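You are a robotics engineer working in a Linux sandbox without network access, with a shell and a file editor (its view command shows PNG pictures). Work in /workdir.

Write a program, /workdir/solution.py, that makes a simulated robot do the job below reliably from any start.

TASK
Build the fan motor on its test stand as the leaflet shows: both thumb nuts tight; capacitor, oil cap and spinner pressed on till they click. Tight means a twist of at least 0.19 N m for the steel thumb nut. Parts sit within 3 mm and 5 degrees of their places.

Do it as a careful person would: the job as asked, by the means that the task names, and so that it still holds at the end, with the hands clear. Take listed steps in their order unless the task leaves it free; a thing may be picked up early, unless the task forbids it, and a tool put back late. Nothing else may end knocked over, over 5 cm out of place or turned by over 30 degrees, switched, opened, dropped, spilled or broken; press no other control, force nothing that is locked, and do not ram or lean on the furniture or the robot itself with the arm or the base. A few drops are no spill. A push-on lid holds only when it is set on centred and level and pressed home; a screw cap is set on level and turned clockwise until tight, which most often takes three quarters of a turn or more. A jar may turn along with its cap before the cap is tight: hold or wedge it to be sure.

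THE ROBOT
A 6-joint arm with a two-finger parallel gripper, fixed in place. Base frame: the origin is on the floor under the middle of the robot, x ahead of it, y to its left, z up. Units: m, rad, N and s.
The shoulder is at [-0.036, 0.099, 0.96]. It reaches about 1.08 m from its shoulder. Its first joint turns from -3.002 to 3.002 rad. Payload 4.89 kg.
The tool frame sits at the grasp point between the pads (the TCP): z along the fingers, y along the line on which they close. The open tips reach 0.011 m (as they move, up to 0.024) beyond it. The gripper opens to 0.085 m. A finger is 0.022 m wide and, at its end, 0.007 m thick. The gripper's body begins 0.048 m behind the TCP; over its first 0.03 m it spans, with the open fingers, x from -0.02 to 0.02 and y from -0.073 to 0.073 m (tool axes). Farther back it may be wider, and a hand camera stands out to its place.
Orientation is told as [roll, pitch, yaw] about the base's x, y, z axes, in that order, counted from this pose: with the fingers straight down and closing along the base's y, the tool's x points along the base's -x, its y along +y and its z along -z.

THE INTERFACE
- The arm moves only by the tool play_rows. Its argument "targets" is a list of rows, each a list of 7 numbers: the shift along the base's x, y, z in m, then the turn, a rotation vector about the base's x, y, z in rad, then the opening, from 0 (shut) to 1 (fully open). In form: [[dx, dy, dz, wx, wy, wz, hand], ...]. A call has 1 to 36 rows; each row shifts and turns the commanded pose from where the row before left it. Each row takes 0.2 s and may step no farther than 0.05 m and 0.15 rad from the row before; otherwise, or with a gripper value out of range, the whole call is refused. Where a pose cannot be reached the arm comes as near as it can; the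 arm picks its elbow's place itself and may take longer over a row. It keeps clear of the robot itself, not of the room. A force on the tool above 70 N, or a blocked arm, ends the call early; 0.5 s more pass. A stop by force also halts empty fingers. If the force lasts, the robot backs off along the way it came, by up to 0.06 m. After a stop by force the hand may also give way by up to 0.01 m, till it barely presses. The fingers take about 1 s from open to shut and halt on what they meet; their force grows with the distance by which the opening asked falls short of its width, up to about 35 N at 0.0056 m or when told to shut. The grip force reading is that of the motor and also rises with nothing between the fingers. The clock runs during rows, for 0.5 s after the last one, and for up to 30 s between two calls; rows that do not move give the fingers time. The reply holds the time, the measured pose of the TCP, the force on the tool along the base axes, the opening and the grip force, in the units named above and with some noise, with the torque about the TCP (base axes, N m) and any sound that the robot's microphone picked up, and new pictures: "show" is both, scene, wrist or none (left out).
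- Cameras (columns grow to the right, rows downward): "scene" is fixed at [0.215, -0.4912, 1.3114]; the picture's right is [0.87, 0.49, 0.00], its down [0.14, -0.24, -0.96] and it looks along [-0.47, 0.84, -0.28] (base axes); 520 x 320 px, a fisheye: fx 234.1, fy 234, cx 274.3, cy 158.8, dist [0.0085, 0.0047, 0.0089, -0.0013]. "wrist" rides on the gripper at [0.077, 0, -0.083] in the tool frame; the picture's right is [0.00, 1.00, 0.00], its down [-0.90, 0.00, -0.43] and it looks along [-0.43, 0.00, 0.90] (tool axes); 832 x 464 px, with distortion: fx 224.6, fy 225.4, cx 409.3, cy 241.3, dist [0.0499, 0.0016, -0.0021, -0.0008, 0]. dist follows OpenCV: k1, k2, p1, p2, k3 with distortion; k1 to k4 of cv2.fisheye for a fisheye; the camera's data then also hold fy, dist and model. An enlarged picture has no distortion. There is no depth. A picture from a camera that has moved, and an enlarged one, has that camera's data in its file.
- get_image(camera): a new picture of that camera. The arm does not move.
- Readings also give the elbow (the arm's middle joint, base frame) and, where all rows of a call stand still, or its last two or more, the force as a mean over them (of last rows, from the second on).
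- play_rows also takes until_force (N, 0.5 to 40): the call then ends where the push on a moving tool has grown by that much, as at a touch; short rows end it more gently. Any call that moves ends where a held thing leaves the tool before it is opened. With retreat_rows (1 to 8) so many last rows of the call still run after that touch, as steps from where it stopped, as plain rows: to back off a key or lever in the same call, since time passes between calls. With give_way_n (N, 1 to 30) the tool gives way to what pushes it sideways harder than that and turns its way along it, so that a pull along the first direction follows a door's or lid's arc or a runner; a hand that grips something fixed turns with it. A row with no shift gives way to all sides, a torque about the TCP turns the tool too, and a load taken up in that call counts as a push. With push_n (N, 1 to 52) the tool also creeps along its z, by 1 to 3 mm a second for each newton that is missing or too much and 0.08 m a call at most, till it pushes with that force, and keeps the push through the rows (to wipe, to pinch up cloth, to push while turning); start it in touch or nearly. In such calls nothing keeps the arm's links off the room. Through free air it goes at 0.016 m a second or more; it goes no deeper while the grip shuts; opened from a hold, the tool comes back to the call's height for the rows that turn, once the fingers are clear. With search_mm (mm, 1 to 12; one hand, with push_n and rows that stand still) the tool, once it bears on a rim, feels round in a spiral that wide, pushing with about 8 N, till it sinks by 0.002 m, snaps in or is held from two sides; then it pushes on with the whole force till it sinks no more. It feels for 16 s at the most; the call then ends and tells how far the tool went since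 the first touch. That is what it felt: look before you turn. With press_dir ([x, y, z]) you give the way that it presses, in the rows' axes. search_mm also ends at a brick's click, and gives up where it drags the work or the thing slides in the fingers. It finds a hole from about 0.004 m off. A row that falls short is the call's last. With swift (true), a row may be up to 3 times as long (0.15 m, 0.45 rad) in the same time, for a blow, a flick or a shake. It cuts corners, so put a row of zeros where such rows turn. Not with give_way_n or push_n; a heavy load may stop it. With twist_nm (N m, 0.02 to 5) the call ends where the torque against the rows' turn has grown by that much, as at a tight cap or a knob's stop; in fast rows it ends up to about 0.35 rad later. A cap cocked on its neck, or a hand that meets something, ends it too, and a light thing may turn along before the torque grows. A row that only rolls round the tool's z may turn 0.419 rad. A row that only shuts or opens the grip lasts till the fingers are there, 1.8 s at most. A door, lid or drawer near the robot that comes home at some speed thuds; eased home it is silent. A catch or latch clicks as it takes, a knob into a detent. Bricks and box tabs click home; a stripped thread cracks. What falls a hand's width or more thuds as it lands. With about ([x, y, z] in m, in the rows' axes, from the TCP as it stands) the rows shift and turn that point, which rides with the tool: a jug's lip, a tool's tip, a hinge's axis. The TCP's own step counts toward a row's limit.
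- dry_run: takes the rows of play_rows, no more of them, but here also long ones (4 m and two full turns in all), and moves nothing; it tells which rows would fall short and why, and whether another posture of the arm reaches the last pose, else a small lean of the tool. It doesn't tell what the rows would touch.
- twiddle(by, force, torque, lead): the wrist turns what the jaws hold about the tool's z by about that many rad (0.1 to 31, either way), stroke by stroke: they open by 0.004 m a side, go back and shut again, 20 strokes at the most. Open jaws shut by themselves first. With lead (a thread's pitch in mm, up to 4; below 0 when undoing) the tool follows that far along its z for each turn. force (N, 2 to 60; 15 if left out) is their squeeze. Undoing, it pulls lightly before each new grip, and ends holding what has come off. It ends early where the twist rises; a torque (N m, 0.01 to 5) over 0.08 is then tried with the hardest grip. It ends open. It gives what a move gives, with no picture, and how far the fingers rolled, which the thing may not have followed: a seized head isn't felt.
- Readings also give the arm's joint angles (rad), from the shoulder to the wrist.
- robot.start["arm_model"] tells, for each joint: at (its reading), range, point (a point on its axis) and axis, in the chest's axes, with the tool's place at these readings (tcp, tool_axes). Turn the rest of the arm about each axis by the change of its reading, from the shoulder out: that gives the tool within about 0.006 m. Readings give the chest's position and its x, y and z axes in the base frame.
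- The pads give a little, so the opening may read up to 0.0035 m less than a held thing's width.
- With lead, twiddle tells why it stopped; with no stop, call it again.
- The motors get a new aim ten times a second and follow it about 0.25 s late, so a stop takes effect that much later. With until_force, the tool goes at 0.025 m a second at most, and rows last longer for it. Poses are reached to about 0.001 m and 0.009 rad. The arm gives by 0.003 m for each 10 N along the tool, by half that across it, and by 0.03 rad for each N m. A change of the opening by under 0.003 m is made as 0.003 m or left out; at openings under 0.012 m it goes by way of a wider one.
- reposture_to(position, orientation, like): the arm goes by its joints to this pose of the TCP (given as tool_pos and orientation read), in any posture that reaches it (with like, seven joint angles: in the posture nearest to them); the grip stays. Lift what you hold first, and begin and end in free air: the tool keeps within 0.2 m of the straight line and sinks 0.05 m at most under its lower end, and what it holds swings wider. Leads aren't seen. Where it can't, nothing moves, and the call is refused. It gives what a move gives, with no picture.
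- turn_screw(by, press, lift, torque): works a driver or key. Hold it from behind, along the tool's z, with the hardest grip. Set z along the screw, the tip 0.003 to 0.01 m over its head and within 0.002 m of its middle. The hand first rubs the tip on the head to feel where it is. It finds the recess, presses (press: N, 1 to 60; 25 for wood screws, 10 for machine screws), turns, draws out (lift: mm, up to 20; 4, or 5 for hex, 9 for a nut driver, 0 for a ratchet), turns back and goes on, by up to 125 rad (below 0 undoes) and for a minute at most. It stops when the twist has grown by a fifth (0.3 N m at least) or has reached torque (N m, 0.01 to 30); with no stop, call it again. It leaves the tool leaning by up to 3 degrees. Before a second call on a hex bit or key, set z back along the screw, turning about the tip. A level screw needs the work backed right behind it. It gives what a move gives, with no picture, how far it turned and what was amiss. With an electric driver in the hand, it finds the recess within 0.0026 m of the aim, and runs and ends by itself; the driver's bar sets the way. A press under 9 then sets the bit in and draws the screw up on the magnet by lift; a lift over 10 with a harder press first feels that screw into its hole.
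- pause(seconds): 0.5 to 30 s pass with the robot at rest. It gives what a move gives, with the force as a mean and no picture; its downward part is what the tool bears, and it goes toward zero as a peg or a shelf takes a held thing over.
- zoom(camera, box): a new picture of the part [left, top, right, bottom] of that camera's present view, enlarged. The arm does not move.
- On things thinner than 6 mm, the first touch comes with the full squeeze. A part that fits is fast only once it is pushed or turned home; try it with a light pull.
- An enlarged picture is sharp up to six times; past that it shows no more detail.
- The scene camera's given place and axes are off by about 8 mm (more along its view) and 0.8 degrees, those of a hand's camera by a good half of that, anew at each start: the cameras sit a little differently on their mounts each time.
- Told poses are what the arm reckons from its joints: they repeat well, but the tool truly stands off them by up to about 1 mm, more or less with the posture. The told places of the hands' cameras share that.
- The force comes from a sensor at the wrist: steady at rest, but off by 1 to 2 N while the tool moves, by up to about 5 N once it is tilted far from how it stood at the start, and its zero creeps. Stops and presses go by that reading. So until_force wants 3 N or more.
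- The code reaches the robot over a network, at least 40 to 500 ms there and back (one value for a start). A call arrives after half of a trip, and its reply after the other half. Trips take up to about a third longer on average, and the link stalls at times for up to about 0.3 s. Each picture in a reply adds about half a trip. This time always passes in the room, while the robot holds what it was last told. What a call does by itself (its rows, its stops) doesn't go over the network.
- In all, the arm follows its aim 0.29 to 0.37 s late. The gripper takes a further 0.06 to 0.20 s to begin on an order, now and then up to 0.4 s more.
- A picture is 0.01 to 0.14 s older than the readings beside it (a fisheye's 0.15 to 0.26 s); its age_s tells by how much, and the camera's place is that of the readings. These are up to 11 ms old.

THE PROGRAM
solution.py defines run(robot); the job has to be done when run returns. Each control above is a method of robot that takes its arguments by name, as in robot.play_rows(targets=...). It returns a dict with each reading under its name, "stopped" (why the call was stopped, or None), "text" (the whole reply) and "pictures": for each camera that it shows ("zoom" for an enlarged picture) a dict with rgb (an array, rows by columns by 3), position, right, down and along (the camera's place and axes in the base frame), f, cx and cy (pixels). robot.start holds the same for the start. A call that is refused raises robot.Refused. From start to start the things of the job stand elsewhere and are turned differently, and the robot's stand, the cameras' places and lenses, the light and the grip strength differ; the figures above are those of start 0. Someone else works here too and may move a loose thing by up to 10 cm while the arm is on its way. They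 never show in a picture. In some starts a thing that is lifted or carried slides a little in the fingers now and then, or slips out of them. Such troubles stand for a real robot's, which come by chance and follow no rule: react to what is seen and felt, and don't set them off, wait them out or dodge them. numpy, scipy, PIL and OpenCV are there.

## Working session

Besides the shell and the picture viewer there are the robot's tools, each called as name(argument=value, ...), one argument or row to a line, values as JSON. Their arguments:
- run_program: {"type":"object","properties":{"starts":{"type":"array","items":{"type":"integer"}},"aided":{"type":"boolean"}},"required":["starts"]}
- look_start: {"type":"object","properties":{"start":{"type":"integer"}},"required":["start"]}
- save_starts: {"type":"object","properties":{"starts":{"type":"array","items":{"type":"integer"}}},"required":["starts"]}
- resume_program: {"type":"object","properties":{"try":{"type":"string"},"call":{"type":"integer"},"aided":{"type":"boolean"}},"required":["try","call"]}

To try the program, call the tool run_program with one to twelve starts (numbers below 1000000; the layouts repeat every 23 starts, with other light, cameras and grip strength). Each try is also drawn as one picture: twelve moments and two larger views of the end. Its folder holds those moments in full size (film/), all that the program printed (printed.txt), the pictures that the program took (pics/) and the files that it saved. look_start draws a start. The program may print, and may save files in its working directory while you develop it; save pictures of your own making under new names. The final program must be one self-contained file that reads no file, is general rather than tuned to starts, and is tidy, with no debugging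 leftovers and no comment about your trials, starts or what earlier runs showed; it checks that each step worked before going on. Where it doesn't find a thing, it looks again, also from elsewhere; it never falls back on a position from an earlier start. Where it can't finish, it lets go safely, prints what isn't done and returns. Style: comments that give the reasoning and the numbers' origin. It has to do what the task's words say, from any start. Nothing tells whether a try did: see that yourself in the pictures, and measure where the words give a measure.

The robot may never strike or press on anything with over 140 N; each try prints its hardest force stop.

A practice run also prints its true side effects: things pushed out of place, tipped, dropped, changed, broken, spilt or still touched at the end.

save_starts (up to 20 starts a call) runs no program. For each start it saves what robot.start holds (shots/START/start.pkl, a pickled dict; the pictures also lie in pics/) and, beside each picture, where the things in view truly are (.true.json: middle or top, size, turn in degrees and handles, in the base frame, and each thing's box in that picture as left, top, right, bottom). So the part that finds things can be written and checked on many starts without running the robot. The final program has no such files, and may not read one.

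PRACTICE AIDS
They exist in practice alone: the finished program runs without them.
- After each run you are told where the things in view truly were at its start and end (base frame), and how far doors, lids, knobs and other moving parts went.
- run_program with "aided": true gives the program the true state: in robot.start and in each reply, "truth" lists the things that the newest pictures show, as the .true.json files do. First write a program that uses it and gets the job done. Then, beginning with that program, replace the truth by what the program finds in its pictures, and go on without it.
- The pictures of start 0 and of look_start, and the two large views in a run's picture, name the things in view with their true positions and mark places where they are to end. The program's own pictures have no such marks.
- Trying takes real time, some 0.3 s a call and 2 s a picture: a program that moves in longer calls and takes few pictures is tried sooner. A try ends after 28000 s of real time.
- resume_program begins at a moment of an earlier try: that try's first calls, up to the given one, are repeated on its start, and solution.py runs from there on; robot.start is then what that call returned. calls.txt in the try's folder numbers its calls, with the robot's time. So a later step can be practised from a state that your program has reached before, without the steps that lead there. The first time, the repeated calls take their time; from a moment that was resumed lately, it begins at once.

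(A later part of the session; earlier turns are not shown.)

```bash
cd /workdir && ls -la . src dev && wc -l src/*.py
```

```text
.:
total 52
drwxr-xr-x  8 agent agent  4096 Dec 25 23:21 .
drwxr-xr-x 22 root  root   4096 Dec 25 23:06 ..
drwxr-xr-x  3 agent agent  4096 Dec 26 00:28 dev
drwxr-xr-x  2 agent agent  4096 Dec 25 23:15 pics
drwxr-xr-x 33 agent agent  4096 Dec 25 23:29 runs
drwxr-xr-x 25 agent agent  4096 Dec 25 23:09 shots
-rw-r--r--  1 agent agent 11463 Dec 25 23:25 solution.py
drwxr-xr-x  2 agent agent  4096 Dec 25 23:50 src
drwxr-xr-x  3 agent agent  4096 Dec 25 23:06 start0
-rw-r--r--  1 agent agent   630 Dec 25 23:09 tab.py

dev:
total 1696
drwxr-xr-x 3 agent agent    4096 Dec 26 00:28 .
drwxr-xr-x 8 agent agent    4096 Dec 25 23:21 ..
-rw-r--r-- 1 agent agent   85141 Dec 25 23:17 M.pkl
-rw-r--r-- 1 agent agent    4202 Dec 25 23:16 ba.py
-rw-r--r-- 1 agent agent    1998 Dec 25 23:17 ba2.py
-rw-r--r-- 1 agent agent     630 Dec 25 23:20 ba3.py
-rw-r--r-- 1 agent agent    3141 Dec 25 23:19 base.py
-rw-r--r-- 1 agent agent    7758 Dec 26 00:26 boards.pkl
drwxr-xr-x 2 agent agent    4096 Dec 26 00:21 cal
-rw-r--r-- 1 agent agent 1513440 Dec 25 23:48 col.pkl
-rw-r--r-- 1 agent agent    3405 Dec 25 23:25 collect.py
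-rw-r--r-- 1 agent agent     176 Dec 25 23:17 d0.npy
-rw-r--r-- 1 agent agent    2352 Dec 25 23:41 draw.py
-rw-r--r-- 1 agent agent    7467 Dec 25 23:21 fit0.py
-rw-r--r-- 1 agent agent    1918 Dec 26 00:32 lib.py
-rw-r--r-- 1 agent agent     500 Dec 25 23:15 mont.py
-rw-r--r-- 1 agent agent     141 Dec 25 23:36 t1.py
-rw-r--r-- 1 agent agent    1465 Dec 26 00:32 t10.py
-rw-r--r-- 1 agent agent     638 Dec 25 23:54 t11.py
-rw-r--r-- 1 agent agent     930 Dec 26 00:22 t12.py
-rw-r--r-- 1 agent agent    1712 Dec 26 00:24 t13.py
-rw-r--r-- 1 agent agent    1717 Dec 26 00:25 t14.py
-rw-r--r-- 1 agent agent    1143 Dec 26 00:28 t15.py
-rw-r--r-- 1 agent agent     422 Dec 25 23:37 t2.py
-rw-r--r-- 1 agent agent     984 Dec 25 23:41 t3.py
-rw-r--r-- 1 agent agent     949 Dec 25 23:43 t4.py
-rw-r--r-- 1 agent agent    2059 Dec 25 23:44 t5.py
-rw-r--r-- 1 agent agent    1110 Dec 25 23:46 t6.py
-rw-r--r-- 1 agent agent    2001 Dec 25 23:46 t7.py
-rw-r--r-- 1 agent agent    1289 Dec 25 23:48 t8.py
-rw-r--r-- 1 agent agent    1543 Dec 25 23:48 t9.py
-rw-r--r-- 1 agent agent     616 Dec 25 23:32 t_cal.py

src:
total 68
drwxr-xr-x 2 agent agent  4096 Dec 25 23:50 .
drwxr-xr-x 8 agent agent  4096 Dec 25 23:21 ..
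-rw-r--r-- 1 agent agent   323 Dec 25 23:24 00_head.py
-rw-r--r-- 1 agent agent  1879 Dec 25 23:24 10_geom.py
-rw-r--r-- 1 agent agent  5856 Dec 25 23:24 20_arm.py
-rw-r--r-- 1 agent agent  7793 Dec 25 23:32 30_camera.py
-rw-r--r-- 1 agent agent 13472 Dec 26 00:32 40_shape.py
-rw-r--r-- 1 agent agent  5978 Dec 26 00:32 50_parts.py
-rw-r--r-- 1 agent agent 11904 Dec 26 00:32 55_find.py
   15 src/00_head.py
   74 src/10_geom.py
  133 src/20_arm.py
  170 src/30_camera.py
  244 src/40_shape.py
  112 src/50_parts.py
  238 src/55_find.py
  986 total
```

```bash
cd /workdir && cat src/00_head.py src/10_geom.py src/20_arm.py src/30_camera.py
```

```text
"""Builds the fan motor on its test stand, in the order of the leaflet."""
import cv2
import numpy as np
from scipy.optimize import least_squares
from scipy.spatial.transform import Rotation

MM = 1e-3
DEG = np.pi / 180
UP = np.array([0.0, 0.0, 1.0])


class Trouble(Exception):
    """A step that cannot be finished."""


# ------------------------------------------------------------------ geometry
# Poses are 4 x 4 matrices. Most functions take stacks of them as well.

def unit(v):
    v = np.asarray(v, float)
    return v / np.maximum(np.linalg.norm(v, axis=-1, keepdims=True), 1e-12)


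def dot(a, b):
    return np.sum(a * b, axis=-1)


def angle(a, b):
    return np.arccos(np.clip(dot(unit(a), unit(b)), -1, 1))


def heading(azimuth):
    return np.stack([np.cos(azimuth), np.sin(azimuth), 0 * np.asarray(azimuth)], -1)


def pose(R=None, p=(0, 0, 0)):
    R = np.eye(3) if R is None else np.asarray(R)
    p = np.asarray(p, float)
    T = np.zeros(np.broadcast_shapes(R.shape[:-2], p.shape[:-1]) + (4, 4))
    T[..., :3, :3], T[..., :3, 3], T[..., 3, 3] = R, p, 1
    return T


def turn(rotvec):
    return Rotation.from_rotvec(rotvec).as_matrix()


def spin(yaw):
    return pose(turn(np.multiply.outer(yaw, UP)))


def shift(x=0.0, y=0.0, z=0.0):
    return pose(p=(x, y, z))


def inv(T):
    return np.linalg.inv(T)


def apply(T, points):
    return points @ np.swapaxes(T[..., :3, :3], -1, -2) + T[..., None, :3, 3]


def at(T, point):
    return T[..., :3, :3] @ np.asarray(point, float) + T[..., :3, 3]


def frame(z, x):
    """The rotation with this z axis whose x axis is nearest to x."""
    z = unit(z)
    y = unit(np.cross(z, x))
    return np.stack(np.broadcast_arrays(np.cross(y, z), y, z), -1)


def swing(a, b):
    """The smallest rotation that takes direction a to direction b."""
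    return turn(unit(np.cross(a, b)) * angle(a, b)[..., None])


def rotvec(R):
    return Rotation.from_matrix(R).as_rotvec()


def tool_axes(yaw, lean=0.0, toward=None):
    """Fingers down and the camera looking toward yaw, then leant toward an azimuth."""
    side = heading((yaw if toward is None else toward) - np.pi / 2)
    return turn(side * lean) @ frame(-UP, -heading(yaw))


# ------------------------------------------------------------------- the arm

FULL_OPENING = 0.0852
CAMERA = np.array([0.077, 0.0, -0.083])    # the hand camera's nominal place on the tool


def tip_reach(opening):
    """How far the finger tips stand beyond the TCP: they swing on 57 mm links."""
    return np.interp(opening, [0.02, 0.038, 0.05, 0.06, 0.073, FULL_OPENING],
                     [0.0244, 0.0231, 0.0213, 0.0192, 0.0156, 0.0111])


class Kinematics:
    """Closed-form inverse kinematics for the elbow-up, wrist-down posture."""

    def __init__(self, start):
        model = start["arm_model"]
        point = np.array(model["point"]) + start["chest position"]
        axis = np.array(model["axis"])
        tcp = np.array(model["tcp"]) + start["chest position"]
        self.base = point[0]
        self.upper, self.fore = (np.linalg.norm(np.cross(point[k + 1] - point[k], axis[1]))
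                                 for k in (2, 3))
        self.offset = (tcp - self.base) @ axis[1]
        self.wrist = abs((tcp - point[4]) @ axis[5])
        self.hand = (tcp - point[5]) @ axis[6]
        self.limits = np.array(model["range"])[[0, 1, 3, 4, 5, 6]]

    def solve(self, T):
        """Joint angles, the reach to spare (m), and the hand's, wrist's and elbow's joints."""
        z = T[..., :3, 2]
        centre = T[..., :3, 3] - self.hand * z
        rel = centre - self.base
        q1 = np.arctan2(rel[..., 1], rel[..., 0]) - np.arcsin(
            np.minimum(self.offset / np.hypot(rel[..., 0], rel[..., 1]), 1))
        out, side = heading(q1), heading(q1 + np.pi / 2)
        back = unit(np.cross(side, z))
        wrist = centre + self.wrist * back
        r, h = dot(wrist - self.base, out), wrist[..., 2] - self.base[2]
        a, b = self.upper, self.fore
        q3 = np.arccos(np.clip((r * r + h * h - a * a - b * b) / (2 * a * b), -1, 1))
        q2 = np.arctan2(r, h) - np.arctan2(b * np.sin(q3), a + b * np.cos(q3))
        q4 = q2 + q3 + np.arctan2(-back[..., 2], -dot(back, out))
        q6 = np.arctan2(dot(T[..., :3, 0], np.cross(z, back)), dot(T[..., :3, 0], back))
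        elbow = self.base + a * (np.sin(q2)[..., None] * out + np.cos(q2)[..., None] * UP)
        joints = np.stack([q1, q2, q3, q4, angle(side, z), q6], -1)
        return joints, a + b - np.hypot(r, h), (centre, wrist, wrist - self.offset * side, elbow)

    def reaches(self, T, spare=0.004):
        joints, left, _ = self.solve(T)
        inside = (joints > self.limits[:, 0] + 0.06) & (joints < self.limits[:, 1] - 0.12)
        return inside.all(-1) & (left > spare) & (np.sin(joints[..., 4]) > 0.4)

    def with_roll(self, p, z, roll):
        """The tool pose at p that points along z with the last joint at this angle."""
        T = pose(frame(z, np.array([1.0, 0.0, 0.0])), p)
        return T @ spin(roll - self.solve(T)[0][..., 5])

    def drawn_in(self, T, spare=0.006):
        """The same pose, moved toward the shoulder as far as it is out of reach."""
        T = T.copy()
        for _ in range(4):
            lack = np.maximum(spare - self.solve(T)[1], 0)
            T[..., :3, 3] -= 1.1 * lack[..., None] * unit((T[..., :3, 3] - self.base) * [1, 1, 0])
        return T

    def between(self, A, B, step=0.04, swivel=0.12):
        """Poses from A to B; the last joint runs evenly, so it never crosses its stop."""
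        roll_a, roll_b = self.solve(A)[0][5], self.solve(B)[0][5]
        sweep = np.hypot(angle(A[:3, 2], B[:3, 2]), roll_b - roll_a)
        span = np.linalg.norm(B[:3, 3] - A[:3, 3])
        count = int(np.ceil(max(span / step, (sweep + 1.6 * span) / swivel, 1e-6)))
        k = np.arange(1, count + 1)[:, None] / count
        path = self.with_roll(A[:3, 3] * (1 - k) + B[:3, 3] * k, A[:3, 2] * (1 - k) + B[:3, 2] * k,
                              roll_a + k[:, 0] * (roll_b - roll_a))
        path[:-1] = self.drawn_in(path[:-1], min(0.006, self.solve(A)[1], self.solve(B)[1]))
        return path

    def azimuth(self, point):
        rel = np.asarray(point)[..., :2] - self.base[:2]
        return np.arctan2(rel[..., 1], rel[..., 0])


class Arm:
    """Moves the tool. Every move starts from the measured pose, so errors never add up."""

    def __init__(self, robot):
        self.robot = robot
        self.kin = Kinematics(robot.start)
        self.reading = robot.start
        self.opening = FULL_OPENING

    @property
    def tool(self):
        turned = Rotation.from_euler("xyz", self.reading["orientation"]).as_matrix()
        return pose(turned @ np.diag([-1.0, 1.0, -1.0]), self.reading["tool_pos"])

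    @property
    def width(self):
        return self.reading["width"]

    def row(self, step=(0, 0, 0), swivel=(0, 0, 0)):
        return [*map(float, step), *map(float, swivel), float(min(self.opening / FULL_OPENING, 1))]

    def rows(self, path):
        rows, last = [], self.tool
        for T in path:
            step, swivel = T[:3, 3] - last[:3, 3], rotvec(T[:3, :3] @ last[:3, :3].T)
            count = 1 + int(max(np.linalg.norm(step) / 0.049, np.linalg.norm(swivel) / 0.148))
            rows += [self.row(step / count, swivel / count)] * count
            last = T
        return rows

    def play(self, rows, **options):
        """Plays rows; tells whether they ran to their end."""
        for k in range(0, len(rows), 36):
            self.reading = self.robot.play_rows(targets=rows[k:k + 36], **options)
            if self.reading["stopped"]:
                return False
        return True

    def follow(self, *stations, step=0.04, **options):
        path, last = [], self.tool
        for T in stations:
            path += list(self.kin.between(last, T, step))
            last = T
        return self.play(self.rows(path) + [self.row()], **options)

    def grip(self, opening):
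        self.opening = opening
        self.play([self.row()] * 2)


# ---------------------------------------------------------------- the camera

class View:
    """One enlarged picture: a pinhole camera without distortion."""

    def __init__(self, picture, tool, mount_error):
        self.rgb = picture["rgb"]
        self.f = picture["f"]
        self.centre = np.array([picture["cx"], picture["cy"]])
        self.size = np.array(self.rgb.shape[1::-1])
        axes = np.array([picture["right"], picture["down"], picture["along"]]).T
        self.told = pose(turn(rotvec(axes)), picture["position"])
        self.pose = self.told @ mount_error
        self.tool = tool
        self._tone = None

    @property
    def eye(self):
        return self.pose[:3, 3]

    @property
    def tone(self):
        """The smoothed picture on a near-logarithmic scale: edges count alike in shade and light."""
        if self._tone is None:
            smooth = cv2.GaussianBlur(self.rgb.astype(np.float32), (0, 0), 0.9)
            self._tone = np.log(smooth + 40)
        return self._tone

    def project(self, points):
        q = (points - self.eye) @ self.pose[:3, :3]
        return q[..., :2] / np.maximum(q[..., 2:], 1e-3) * self.f + self.centre

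    def shows(self, pixels, margin=2):
        return ((pixels > margin) & (pixels < self.size - 1 - margin)).all(-1)

    def ray(self, pixels):
        flat = (np.asarray(pixels, float) - self.centre) / self.f
        return unit(np.concatenate([flat, np.ones_like(flat[..., :1])], -1) @ self.pose[:3, :3].T)

    def on_level(self, pixels, z):
        ray = self.ray(pixels)
        return self.eye + ray * ((z - self.eye[2]) / ray[..., 2])[..., None]

    def scale(self, point):
        """Pixels per metre at a point."""
        return self.f / ((point - self.eye) @ self.pose[:3, 2])

    def from_above(self, image, grid, z, border=0):
        """An image of this view laid out on a grid at height z."""
        lens = np.array([[self.f, 0, self.centre[0]], [0, self.f, self.centre[1]], [0, 0, 1]])
        plane = np.diag([grid.cell, grid.cell, 0.0])
        plane[:, 2] = np.r_[grid.origin, z] - self.eye
        return cv2.warpPerspective(image, lens @ self.pose[:3, :3].T @ plane, grid.shape[::-1],
                                   flags=cv2.INTER_LINEAR | cv2.WARP_INVERSE_MAP,
                                   borderValue=(border,) * 4)

    def footprint(self, z):
        return self.on_level(np.array([[0, 0], [1, 0], [1, 1], [0, 1]]) * self.size, z)[:, :2]


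class Grid:
    """Square cells over a level rectangle; rows run along y."""

    def __init__(self, low, high, cell):
        self.origin, self.cell = np.array(low[:2], float), cell
        self.shape = tuple(int(n) for n in np.ceil((np.array(high[:2]) - self.origin) / cell)[::-1])

    def cells(self, points):
        return (np.asarray(points)[..., :2] - self.origin) / self.cell

    def points(self, cells, z):
        flat = self.origin + np.asarray(cells) * self.cell
        return np.concatenate([flat, np.full_like(flat[..., :1], z)], -1)

    def read(self, image, points):
        cells = np.clip(np.rint(self.cells(points)).astype(int), 0, np.array(self.shape[::-1]) - 1)
        return image[cells[..., 1], cells[..., 0]]


def sample(image, pixels):
    """Bilinear samples at an (m, n, 2) array of pixels."""
    return cv2.remap(image, pixels.astype(np.float32), None, cv2.INTER_LINEAR,
                     borderMode=cv2.BORDER_REPLICATE)


def peak_offset(before, peak, after):
    return 0.5 * (before - after) / np.minimum(before - 2 * peak + after, -1e-9)


def match_bench(views, z, radius):
    """Pairs of pixels that show the same mark on the bench top, found in views laid flat."""
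    half, cell = 13, 0.6 * MM
    reach = int(radius / cell)
    flats = []
    for view in views:
        middle = view.on_level(view.size / 2, z)
        grid = Grid(np.round(middle / cell) * cell - 450 * cell, middle + 450 * cell, cell)
        grey = view.from_above(view.tone.mean(2), grid, z)
        valid = cv2.erode(np.uint8(grey > 3.6), np.ones((2 * half + 15,) * 2), borderValue=0)
        grey = cv2.GaussianBlur(grey, (0, 0), 0.8) - cv2.GaussianBlur(grey, (0, 0), 4)
        # Clipping keeps the bold edges of the parts from outweighing the wood's faint marks.
        grey = np.clip(grey, -0.04, 0.04)
        corners = cv2.goodFeaturesToTrack(grey, 260, 0.001, 16, mask=valid, blockSize=9)
        flats.append((grid, np.pad(grey, half + reach), valid,
                      np.zeros((0, 2), int) if corners is None else corners[:, 0].astype(int)))
    pairs = []
    for i, (grid, grey, _, corners) in enumerate(flats):
        for j, (other_grid, other, valid, _) in enumerate(flats[:i]):
            points = grid.points(corners, z)
            shared = other_grid.read(valid, points) > 0
            found = []
            for (x, y), point in list(zip(corners[shared] + reach, points[shared]))[:70]:
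                u, v = np.rint(other_grid.cells(point)).astype(int)
                size = 2 * half + 1
                fit = cv2.matchTemplate(other[v:v + size + 2 * reach, u:u + size + 2 * reach],
                                        grey[y:y + size, x:x + size], cv2.TM_CCOEFF_NORMED)
                _, best, _, (a, b) = cv2.minMaxLoc(fit)
                if best > 0.72 and 0 < min(a, b) and max(a, b) < 2 * reach:
                    fine = [peak_offset(*fit[b, a - 1:a + 2]), peak_offset(*fit[b - 1:b + 2, a])]
                    found.append((point, other_grid.points(np.add([u + a, v + b], fine) - reach, z)))
            if len(found) >= 4:
                here, there = np.array(found).transpose(1, 0, 2)
                pairs.append((i, j, views[i].project(here), views[j].project(there)))
    return pairs


def calibrate(views, z):
    """Finds how the camera really sits on the hand, and the bench's height.

    Marks on the bench top must fall together from all views. Each view may also be off
    a little by itself, since the arm's own reckoning varies with its posture.
    """
    x = np.zeros(7 + 6 * len(views))
    x[6] = z
    slack = np.r_[[8 * MM] * 3, [0.015] * 3, 0.05, ([0.15 * MM] * 3 + [0.0004] * 3) * len(views)]

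    def small_move(v):
        return pose(turn(v[3:6]), v[:3])

    def landing(k, pixels):
        view = views[k]
        points, ray = view.on_level(pixels, x[6]), view.ray(pixels)
        slope = ray[:, :2] / ray[:, 2:]
        axes = view.pose[:3, :3].T
        moves = np.concatenate([np.broadcast_to(axes, (len(ray), 3, 3)),
                                np.cross(axes, (points - view.eye)[:, None])], 1)
        J = np.zeros((len(ray), 2, len(x)))
        J[..., :6] = np.swapaxes(moves[..., :2] - moves[..., 2:] * slope[:, None], 1, 2)
        J[..., 6], J[..., 7 + 6 * k:13 + 6 * k] = slope, J[..., :6]
        return points[:, :2], J

    for radius, tolerances in ((24, (8, 5, 3, 2, 1.5, 1)), (3, (0.7, 0.4, 0.25, 0.2))):
        pairs = match_bench(views, x[6], radius * MM)
        if len(pairs) < 10:
            raise Trouble("the bench top shows too few marks to calibrate the camera")
        for tolerance in tolerances:
            H, g = np.diag(slack ** -2.0), -(x - z * (np.arange(len(x)) == 6)) / slack ** 2
            for i, j, here, there in pairs:
                (a, Ja), (b, Jb) = landing(i, here), landing(j, there)
                miss = np.linalg.norm(a - b, axis=1) / (tolerance * MM)
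                w = np.repeat(1 / (1 + miss ** 2) ** 2, 2) / (1.5 * tolerance * MM) ** 2
                J = (Ja - Jb).reshape(-1, len(x))
                H += (J.T * w) @ J
                g += (J.T * w) @ (b - a).ravel()
            x += np.linalg.solve(H, g)
            for k, view in enumerate(views):
                view.pose = view.told @ small_move(x) @ small_move(x[7 + 6 * k:])
    return small_move(x), x[6]
```

```bash
cd /workdir && cat src/40_shape.py src/50_parts.py
```

```text
# -------------------------------------------------------------------- shapes

def circle(r, z, x=0.0, count=48):
    return np.array([x, 0, z]) + r * heading(np.arange(count + 1) * 2 * np.pi / count)


def octagon(length, width, chamfer=0.0):
    a, b = length / 2, width / 2
    half = [(a, chamfer - b), (a, b - chamfer), (a - chamfer, b), (chamfer - a, b)]
    half = np.array(half if chamfer else half[:2])
    return np.vstack([half, -half])


def beads(line, spacing, least=1):
    """Evenly spaced points along a polyline, and the stretch of line that each stands for."""
    run = np.r_[0, np.cumsum(np.linalg.norm(np.diff(line, axis=0), axis=1))]
    marks = np.linspace(0, run[-1], 2 * max(int(np.ceil(run[-1] / spacing)), least) + 1)
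    points = np.stack([np.interp(marks, run, line[:, k]) for k in range(3)], -1)
    return points[1::2], np.diff(points[::2], axis=0)


class Shape:
    """A thing as upright tubes (x, y, radius, low, high), convex blocks (outline, low, high),
    a dome (radius, low, high) and further lines that show on it; given in mm, kept in m."""

    def __init__(self, tubes=(), blocks=(), dome=None, lines=(), sheets=()):
        self.tubes = np.reshape(tubes, (-1, 5)) * MM
        self.blocks = [(outline * MM, low * MM, high * MM) for outline, low, high in blocks]
        self.dome = None if dome is None else np.array(dome) * MM
        self.sheets = [sheet * MM for sheet in sheets]
        lines = [line * MM for line in lines] + self.sheets
        for x, y, r, low, high in self.tubes:
            lines += [circle(r, z) + [x, y, 0] for z in ((low,) if dome else (low, high))]
        for outline, low, high in self.blocks:
            for a, b in zip(outline, np.roll(outline, -1, 0)):
                corners = np.array([[*a, low], [*b, low], [*b, high], [*a, high]])
                lines += [corners[:2], corners[1:3], corners[2:]]
        self.skin = self.cover(2 * MM)
        low, high = self.skin.min(0), self.skin.max(0)
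        self.height, self.middle = high[2], (low + high) / 2
        self.radius = np.linalg.norm(self.skin - self.middle, axis=1).max()
        self.spacing = np.clip(self.radius / 9, 1.2 * MM, 4 * MM)
        marks = [beads(line, self.spacing, min(len(line) // 3, 16)) for line in lines]
        self.points, self.along = map(np.vstack, zip(*marks))

    def cover(self, spacing):
        """Points all over the surface."""
        def hull(rim, low, high):
            rings = [rim * [1, 1, 0] + z * UP for z in
                     np.linspace(low, high, int((high - low) / spacing) + 2)]
            return [beads(ring, spacing)[0] for ring in rings] + lid(rings[0]) + lid(rings[-1])

        def lid(rim):
            middle = rim[:-1].mean(0)
            count = int(np.linalg.norm(rim - middle, axis=1).max() / spacing) + 1
            return [beads(middle + (rim - middle) * k / count, spacing)[0]
                    for k in range(1, count + 1)]

        points = [ring for sheet in self.sheets for ring in lid(sheet)]
        for x, y, r, low, high in self.tubes:
            points += hull(circle(r, 0) + [x, y, 0], low, high)
        for outline, low, high in self.blocks:
            points += hull(np.pad(np.vstack([outline, outline[:1]]), ((0, 0), (0, 1))), low, high)
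        if self.dome is not None:
            r, low, high = self.dome
            points += [beads(circle(r * np.cos(a), low + (high - low) * np.sin(a)), spacing)[0]
                       for a in np.linspace(0.2, 1.5, 7)]
        return np.vstack(points)

    def edges(self, eye):
        """Points and stretches of the edges seen from an eye; hidden ones have no length."""
        eye = eye[..., None, :]
        lead = eye.shape[:-2]
        points, along = [self.points], [self.along]
        for x, y, r, low, high in self.tubes:
            up, stretch = beads(np.array([[x, y, low], [x, y, high]]), self.spacing)
            dx, dy = eye[..., 0] - x, eye[..., 1] - y
            graze = np.arccos(np.minimum(r / np.hypot(dx, dy), 1))
            points += [up + r * heading(np.arctan2(dy, dx) + side * graze) for side in (-1, 1)]
            along += [stretch] * 2
        if self.dome is not None:
            r, low, high = self.dome
            size = np.array([r, r, high - low])
            sight = (eye - low * UP) / size
            far = np.linalg.norm(sight, axis=-1, keepdims=True)
            axes = np.swapaxes(frame(sight[..., 0, :], np.array([0.6, 0.8, 0.01])), -1, -2)
            rim, stretch = (v @ axes * np.sqrt(1 - far ** -2) for v in beads(circle(1, 0), 0.13))
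            rim = rim + sight / far ** 2
            points.append(rim * size + low * UP)
            along.append(stretch * size * (rim[..., 2:] > 0))
        points, along = (np.concatenate([np.broadcast_to(p, lead + p.shape[-2:]) for p in part], -2)
                         for part in (points, along))
        return points, along * ~self.hides(points, eye)[..., None]

    def hides(self, points, eye, skin=0.15 * MM):
        """Whether the line from each point to the eye runs through the shape."""
        x, y, z = np.moveaxis(points, -1, 0)
        dx, dy, dz = np.moveaxis(eye - points, -1, 0) + 1e-9
        hidden = np.zeros(dx.shape, bool)

        def crosses(low, high, enter, leave):
            a, b = (low + skin - z) / dz, (high - skin - z) / dz
            return (np.maximum(np.maximum(np.minimum(a, b), enter), 0)
                    < np.minimum(np.minimum(np.maximum(a, b), leave), 1))

        for cx, cy, r, low, high in self.tubes:
            a, b = dx * dx + dy * dy, (x - cx) * dx + (y - cy) * dy
            half = np.sqrt(np.maximum(b * b - a * ((x - cx) ** 2 + (y - cy) ** 2 - (r - skin) ** 2), 0))
            hidden |= crosses(low, high, (-b - half) / a, (-b + half) / a)
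        for outline, low, high in self.blocks:
            enter, leave = 0.0, 1.0
            for corner, (ey, ex) in zip(outline, unit(np.roll(outline, -1, 0) - outline) * [-1, 1]):
                rate = dx * ex + dy * ey
                t = ((corner[0] - x) * ex + (corner[1] - y) * ey - skin) / rate
                enter = np.maximum(enter, np.where(rate < 0, t, 0))
                leave = np.minimum(leave, np.where(rate > 0, t, 1))
            hidden |= crosses(low, high, enter, leave)
        return hidden


def outline_in(view, shape, T):
    """A shape's edges in a view: points, their pixels, the edges' normals and lengths in pixels."""
    points, along = shape.edges(at(inv(T), view.eye))
    pixels = view.project(apply(T, points))
    run = (view.project(apply(T, points + 0.01 * along)) - pixels) * 100
    length = np.linalg.norm(run, axis=-1) * view.shows(pixels)
    return apply(T, points), pixels, unit(run[..., ::-1] * [-1, 1]), length


def nearest_edge(view, pixels, normals, reach):
    """Along each normal: how many pixels off the likeliest edge lies, and how clear it is (0..1)."""
    offsets = np.arange(-reach - 2, reach + 3.0)
    line = pixels[:, None] + offsets[:, None] * normals[:, None]
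    left, middle, right = (sample(view.tone, line + k * normals[:, None, ::-1] * [-1, 1])
                           for k in (-2, 0, 2))
    tone = (left + middle + right) / 3
    across = np.linalg.norm(tone[:, 3:-1] - tone[:, 1:-3], axis=2)
    along = np.linalg.norm((right - left)[:, 2:-2], axis=2) / 2
    # Grain makes steps of up to 0.025; an edge more than some 25 degrees askew is another one.
    clear = np.clip((across - 0.025) / 0.1, 0, 1) * np.clip(2.5 - 4 * along / (across + 1e-6), 0, 1)
    # The edge's place is read on the plain scale; the logarithm would draw it to the dark side.
    slope = np.linalg.norm(np.exp(tone[:, 2:]) - np.exp(tone[:, :-2]), axis=2)
    clear *= (slope[:, 1:-1] >= slope[:, :-2]) & (slope[:, 1:-1] > slope[:, 2:])
    best = (clear * np.exp(-(offsets[2:-2] / reach) ** 2)).argmax(1)
    rows = np.arange(len(best))
    fine = peak_offset(*(slope[rows, best + k] for k in range(3)))
    return best - reach + np.clip(fine, -0.5, 0.5), clear[rows, best]


def fit_edges(shape, T, views, reach=3 * MM, stiffness=None, screens=(), rounds=7):
    """Draws a pose onto the edges in the views; returns it with the edges' support.

    stiffness holds the pose to its start: one over the expected error, for three shifts and
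    three turns in the base frame. screens are (shape, pose) pairs that may hide it.
    The support is the share of its edges that the views bear out.
    """
    hold = np.diag([1 / 0.03] * 3 + [1 / 0.5] * 3) if stiffness is None else stiffness
    hold = hold.T @ hold
    moved = np.zeros(6)
    for band in np.r_[np.geomspace(reach, 0.5 * MM, rounds - 1), 0.5 * MM]:
        centre = at(T, shape.middle)
        terms, found, total = [], 0.0, 1e-9
        for view in views:
            points, pixels, normals, length = outline_in(view, shape, T)
            for screen, S in screens:
                length = length * ~screen.hides(apply(inv(S), points), at(inv(S), view.eye))
            points, pixels, normals, length = (v[length > 0.3] for v in (points, pixels, normals, length))
            if len(points) < 8:
                continue
            scale = view.scale(centre)
            width = max(band * scale, 2.0)
            off, clear = nearest_edge(view, pixels, normals, int(np.ceil(width)))
            flat = (pixels - view.centre) / view.f
            pull = np.c_[normals, -dot(normals, flat)] @ view.pose[:3, :3].T * view.scale(points)[:, None]
            terms.append((np.c_[pull, np.cross(points - centre, pull)], off, clear * length, width, scale))
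            found += np.sum(length / scale * clear * np.exp(-(off / (0.6 * width)) ** 2))
            total += np.sum(length / scale)
        step = np.zeros(6)
        for _ in range(4):
            H, g = hold.copy(), -hold @ moved
            for J, off, weight, width, scale in terms:
                # Each edge point counts as good to 0.5 mm for each millimetre of its length.
                w = weight / (1 + ((off - J @ step) / (0.35 * width)) ** 2) / scale ** 3 / (0.5 * MM) ** 2 / MM
                H += (J.T * w) @ J
                g += (J.T * w) @ off
            step = np.linalg.solve(H, g)
        moved += step
        T = pose(turn(step[3:]), centre + step[:3]) @ shift(*-centre) @ T
    return T, found / total


def edge_responses(view, centre, cell, half):
    """Around a point, at one pixel to the cell: how clearly an edge runs each of eight ways."""
    k = 1 / (cell * view.scale(centre))
    corner = view.project(centre) - half / k
    tone = cv2.GaussianBlur(view.tone, (0, 0), 0.4 / k) if k < 0.7 else view.tone
    tone = cv2.warpAffine(tone, k * np.c_[np.eye(2), -corner], (2 * half + 1,) * 2,
                          borderMode=cv2.BORDER_REPLICATE)
    gx, gy = (cv2.Sobel(tone, cv2.CV_32F, *d) / 4 for d in ((1, 0), (0, 1)))
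    xx, xy, yy = dot(gx, gx), dot(gx, gy), dot(gy, gy)
    clear = np.clip((np.sqrt(xx + yy) - 0.04) / 0.14, 0, 1)
    maps = []
    for c, s, _ in heading(np.arange(8) * np.pi / 8):
        share = (c * c * xx + 2 * c * s * xy + s * s * yy) / (xx + yy + 1e-9)
        found = np.float32(clear * share ** 6)
        maps.append(0.4 * found + 0.6 * cv2.dilate(found, np.ones((3, 3))))
    return np.uint8(255 * np.array(maps)), corner, k


def scan(shape, turns, core, centre, span, views, keep=4):
    """Tries a shape in all these turns, with its core anywhere within span of a centre."""
    cell = np.clip(shape.radius / 18, 0.8 * MM, 3 * MM)
    steps = int(np.ceil(span / cell))
    offsets = cell * np.mgrid[(slice(-steps, steps + 1),) * 3].reshape(3, -1).T
    offsets = offsets[np.linalg.norm(offsets, axis=1) <= 1.05 * steps * cell]
    poses = pose(turns, centre - turns @ core)
    scores = np.zeros((len(poses), len(offsets)), np.float32)
    reach = steps + 2
    for view in views:
        half = int(1.3 * (shape.radius + np.linalg.norm(core - shape.middle)) / cell) + reach
        maps, corner, k = edge_responses(view, centre, cell, half)
        patches = np.lib.stride_tricks.sliding_window_view(maps, (2 * reach + 1,) * 2, (1, 2))
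        moves = (view.project(centre + offsets) - view.project(centre)) * k
        du, dv = np.clip(np.rint(moves).astype(int) + reach, 0, 2 * reach).T
        for first in range(0, len(poses), 200):
            _, pixels, normals, length = outline_in(view, shape, poses[first:first + 200])
            # Each outline is thinned to 64 points, evenly by length.
            run = np.cumsum(length, axis=1)
            picks = (run[:, None] < run[:, -1:, None] * (np.arange(64)[:, None] + 0.5) / 64).sum(2)
            pixels, normals = (np.take_along_axis(v, picks[..., None], 1) for v in (pixels, normals))
            way = np.rint(np.arctan2(normals[..., 1], normals[..., 0]) * 8 / np.pi).astype(int) % 8
            u, v = np.clip(np.rint((pixels - corner) * k).astype(int) - reach, 0, 2 * (half - reach)).T
            share = patches[way, v.T, u.T].sum(1, dtype=np.uint16)[:, dv, du] / (64 * 255)
            scores[first:first + 200] += (share - 0.25) * np.sqrt(run[:, -1:] * k)
    place, best = scores.argmax(1), scores.max(1)
    poses[:, :3, 3] += offsets[place]
    probes = apply(poses, shape.middle + shape.radius * np.array([[0, 0, 0], [1, 0, 0], [0, 0, 1]]))
    chosen = []
    while len(chosen) < keep and np.isfinite(best).any():
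        chosen.append(best.argmax())
        best[np.linalg.norm(probes - probes[chosen[-1]], axis=2).max(1) < 0.4 * shape.radius] = -np.inf
    return poses[chosen]


# ----------------------------------------------------------------- the parts
# Sizes in mm, measured on the parts themselves. Each part's origin is the middle of its foot
# as it sits in the motor, and brackets and stator have their holes on the x axis.

STUDS = (-36, 36)
SOCKET = (64, -40)


class Kind:
    """A kind of part.

    colour, patch: it shows a patch of this colour and radius (mm) around its core.
    clear: the share of its edges that shows at least when it is in plain view.
    folds: it looks the same after a turn about z by 2 pi / folds (0: by any turn).
    reversible: it may go in either way up. fixed: it stands flat on the bench.
    vague: by how many degrees the pictures may mislead about its tilt.
    """

    def __init__(self, name, shape, colour, patch, clear, folds=0, reversible=False, fixed=False,
                 core=None, vague=2.5):
        self.name, self.shape, self.colour = name, shape, colour
        self.patch, self.clear, self.vague = patch * MM, clear, vague * DEG
        self.folds, self.reversible, self.fixed = folds, reversible, fixed
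        self.core = shape.middle if core is None else core * MM * UP
        # Ranges of tilt, in lots; the likelier lots are searched first.
        if fixed:
            lots = [[(0, 0)]]
        elif folds:
            lots = [[(0, 20)], [(20, 60)], [(60, 100)]] + [[(100, 180)]] * (not reversible)
        else:
            lots = [[(0, 0), (0, 180)]]
        self.tilts = [np.array(lot) * DEG for lot in lots]

    def turns(self, least, most):
        """Rotations that cover all tilts between two angles, finely enough for a scan."""
        fine = np.clip(6 * MM / self.shape.radius, 4 * DEG, 15 * DEG)
        step = 1.8 * fine if self.folds else fine
        most = min(most, 90 * DEG) if self.reversible else most
        axes = [np.cos(tilt) * UP + np.sin(tilt) * heading(azimuth)
                for tilt in np.linspace(least, most, int(np.ceil((most - least) / step)) + 1)
                for azimuth in np.linspace(0, 2 * np.pi, int(2 * np.pi * np.sin(tilt) / step) + 1, False)]
        tilts = swing(UP, np.array(axes) + [1e-6, 0, 0])
        yaws = np.arange(0, 2 * np.pi / self.folds, fine) if self.folds else np.zeros(1)
        return (tilts[:, None] @ spin(yaws)[:, :3, :3]).reshape(-1, 3, 3)


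def ring(radius, height, bore):
    return Shape([(0, 0, radius, 0, height)], lines=[circle(bore, 0), circle(bore, height)])


def bracket(plate, posts):
    """A plate 6 thick with a bearing seat on top and a post round each hole."""
    seat = plate + 12
    return Shape([(x, 0, 7, *posts) for x in STUDS] + [(0, 0, 12, plate + 6, seat)],
                 [(octagon(88, 36), plate, plate + 6)],
                 lines=[circle(3.45, z, x) for x in STUDS for z in (0, max(posts[1], plate + 6))]
                 + [circle(8.05, seat), circle(4.7, plate)])


def blade(quarter):
    edge = np.array([(13, 5.6, 5.3), (30, 20.4, 5.7), (47, 34.4, 6.8), (59, 37.2, 7.3),
                     (69.3, 27.6, 4.7), (74.2, 15, 2.5)])
    rim = np.vstack([edge[:1], edge * [1, -1, -1], [(76, 0, 0)], edge[::-1]]) + 10.5 * UP
    return apply(spin(quarter * np.pi / 2), rim)


STAND = Kind("test stand", Shape(
    [(x, 0, 2.9, 13, 103.5) for x in STUDS] + [(*SOCKET, 16.5, 13, 23.8)],
    [(octagon(169.6, 120), 0, 13)], lines=[circle(13.2, 23.8) + [*SOCKET, 0]]),
    "slate", 60, 0.58, folds=1, fixed=True, core=4)
# The two boards that the parts are laid out on, with their pegs, rails, posts and block.
BOARDS = (
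    Kind("stator board", Shape(
        [(x, -100, 2.5, 9, 17) for x in (-90, -30, 30, 90)] + [(x, -35, 7, 9, 15) for x in (-90, -30)],
        [(octagon(240, 249.6), 0, 9)] + [(octagon(8, 50) + (x, -35), 9, 16) for x in (38, 82)]),
        "pine", 90, 0.5, folds=1, fixed=True, core=2),
    Kind("rotor board", Shape(
        [(-90, 0.5, 3, 9, 17), (40, 55.5, 2.7, 9, 19.5)],
        [(octagon(249.6, 269), 0, 9), (octagon(50, 50) + (-90, 76), 9, 30.5)],
        lines=[circle(6.5, 30.5) + (-90, 76, 0)]), "pine", 90, 0.5, folds=1, fixed=True, core=2))
CAPACITOR = Kind("capacitor", Shape(
    [(0, 0, 12.9, 0, 40)], lines=[circle(12.9, 21.8), circle(12.9, 32.1)]), "blue", 20, 0.58)
MOUNT = Kind("rubber mount", ring(9, 14, 3.4), "grey", 9, 0.7, reversible=True)
REAR = Kind("red bracket", bracket(0, (6, 24)), "red", 30, 0.65, folds=2, core=8)
BEARING = Kind("bearing", ring(7.8, 14, 4.1), "bronze", 8, 0.7, reversible=True)
FELT = Kind("felt ring", ring(14, 7, 8.1), "white", 14, 0.8, reversible=True)
STATOR = Kind("stator", Shape(
    [(0, 0, 27.7, 0.5, 7), (0, 0, 27.7, 25, 31.5)], [(octagon(86, 58, 15), 7, 25)],
    lines=[circle(3.45, z, x) for x in STUDS for z in (7, 25)] + [circle(21.3, z) for z in (0.5, 31.5)]),
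    "copper", 34, 0.55, folds=2, reversible=True, core=20)
ROTOR = Kind("rotor", Shape(
    [(0, 0, 3.6, 0, 19), (0, 0, 18.6, 19, 43), (0, 0, 3.8, 43, 81), (0, 0, 2.7, 81, 120)]),
    "grey", 22, 0.47, core=33)
SPACER = Kind("spacer", ring(7.1, 11, 4.2), "yellow", 8, 0.7, reversible=True)
FRONT = Kind("silver bracket", bracket(15, (0, 15)), "grey", 30, 0.62, folds=2, core=16)
NUT = Kind("thumb nut", Shape(
    [(0, 0, 7, 0, 8), (0, 0, 12.5, 8, 19)], lines=[circle(3.2, 0), circle(3.2, 19)]),
    "grey", 12, 0.68, core=13)
CAP = Kind("oil cap", Shape(
    [(0, 0, 17.15, 0, 17)], lines=[circle(4.8, 17), circle(14.5, 0)]), "grey", 17, 0.75)
FAN = Kind("fan blade", Shape(
    [(0, 0, 15, 0, 28)], lines=[circle(3, 0), circle(3, 28)], sheets=[blade(k) for k in range(4)]),
    "teal", 65, 0.62, folds=4, core=5)
SPINNER = Kind("spinner", Shape(
    [(0, 0, 11, 0, 11.5)], dome=(11, 11.5, 20.3), lines=[circle(3, 0)]), "white", 11, 0.62,
    vague=22)

# The kit in the order of search: bold and plain things first, so that they cannot be taken for others.
KIT = ((FAN, 1), (REAR, 1), (CAPACITOR, 1), (SPACER, 1), (FELT, 2), (STATOR, 1), (FRONT, 1),
       (CAP, 1), (ROTOR, 1), (NUT, 2), (MOUNT, 2), (SPINNER, 1), (BEARING, 2))
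```

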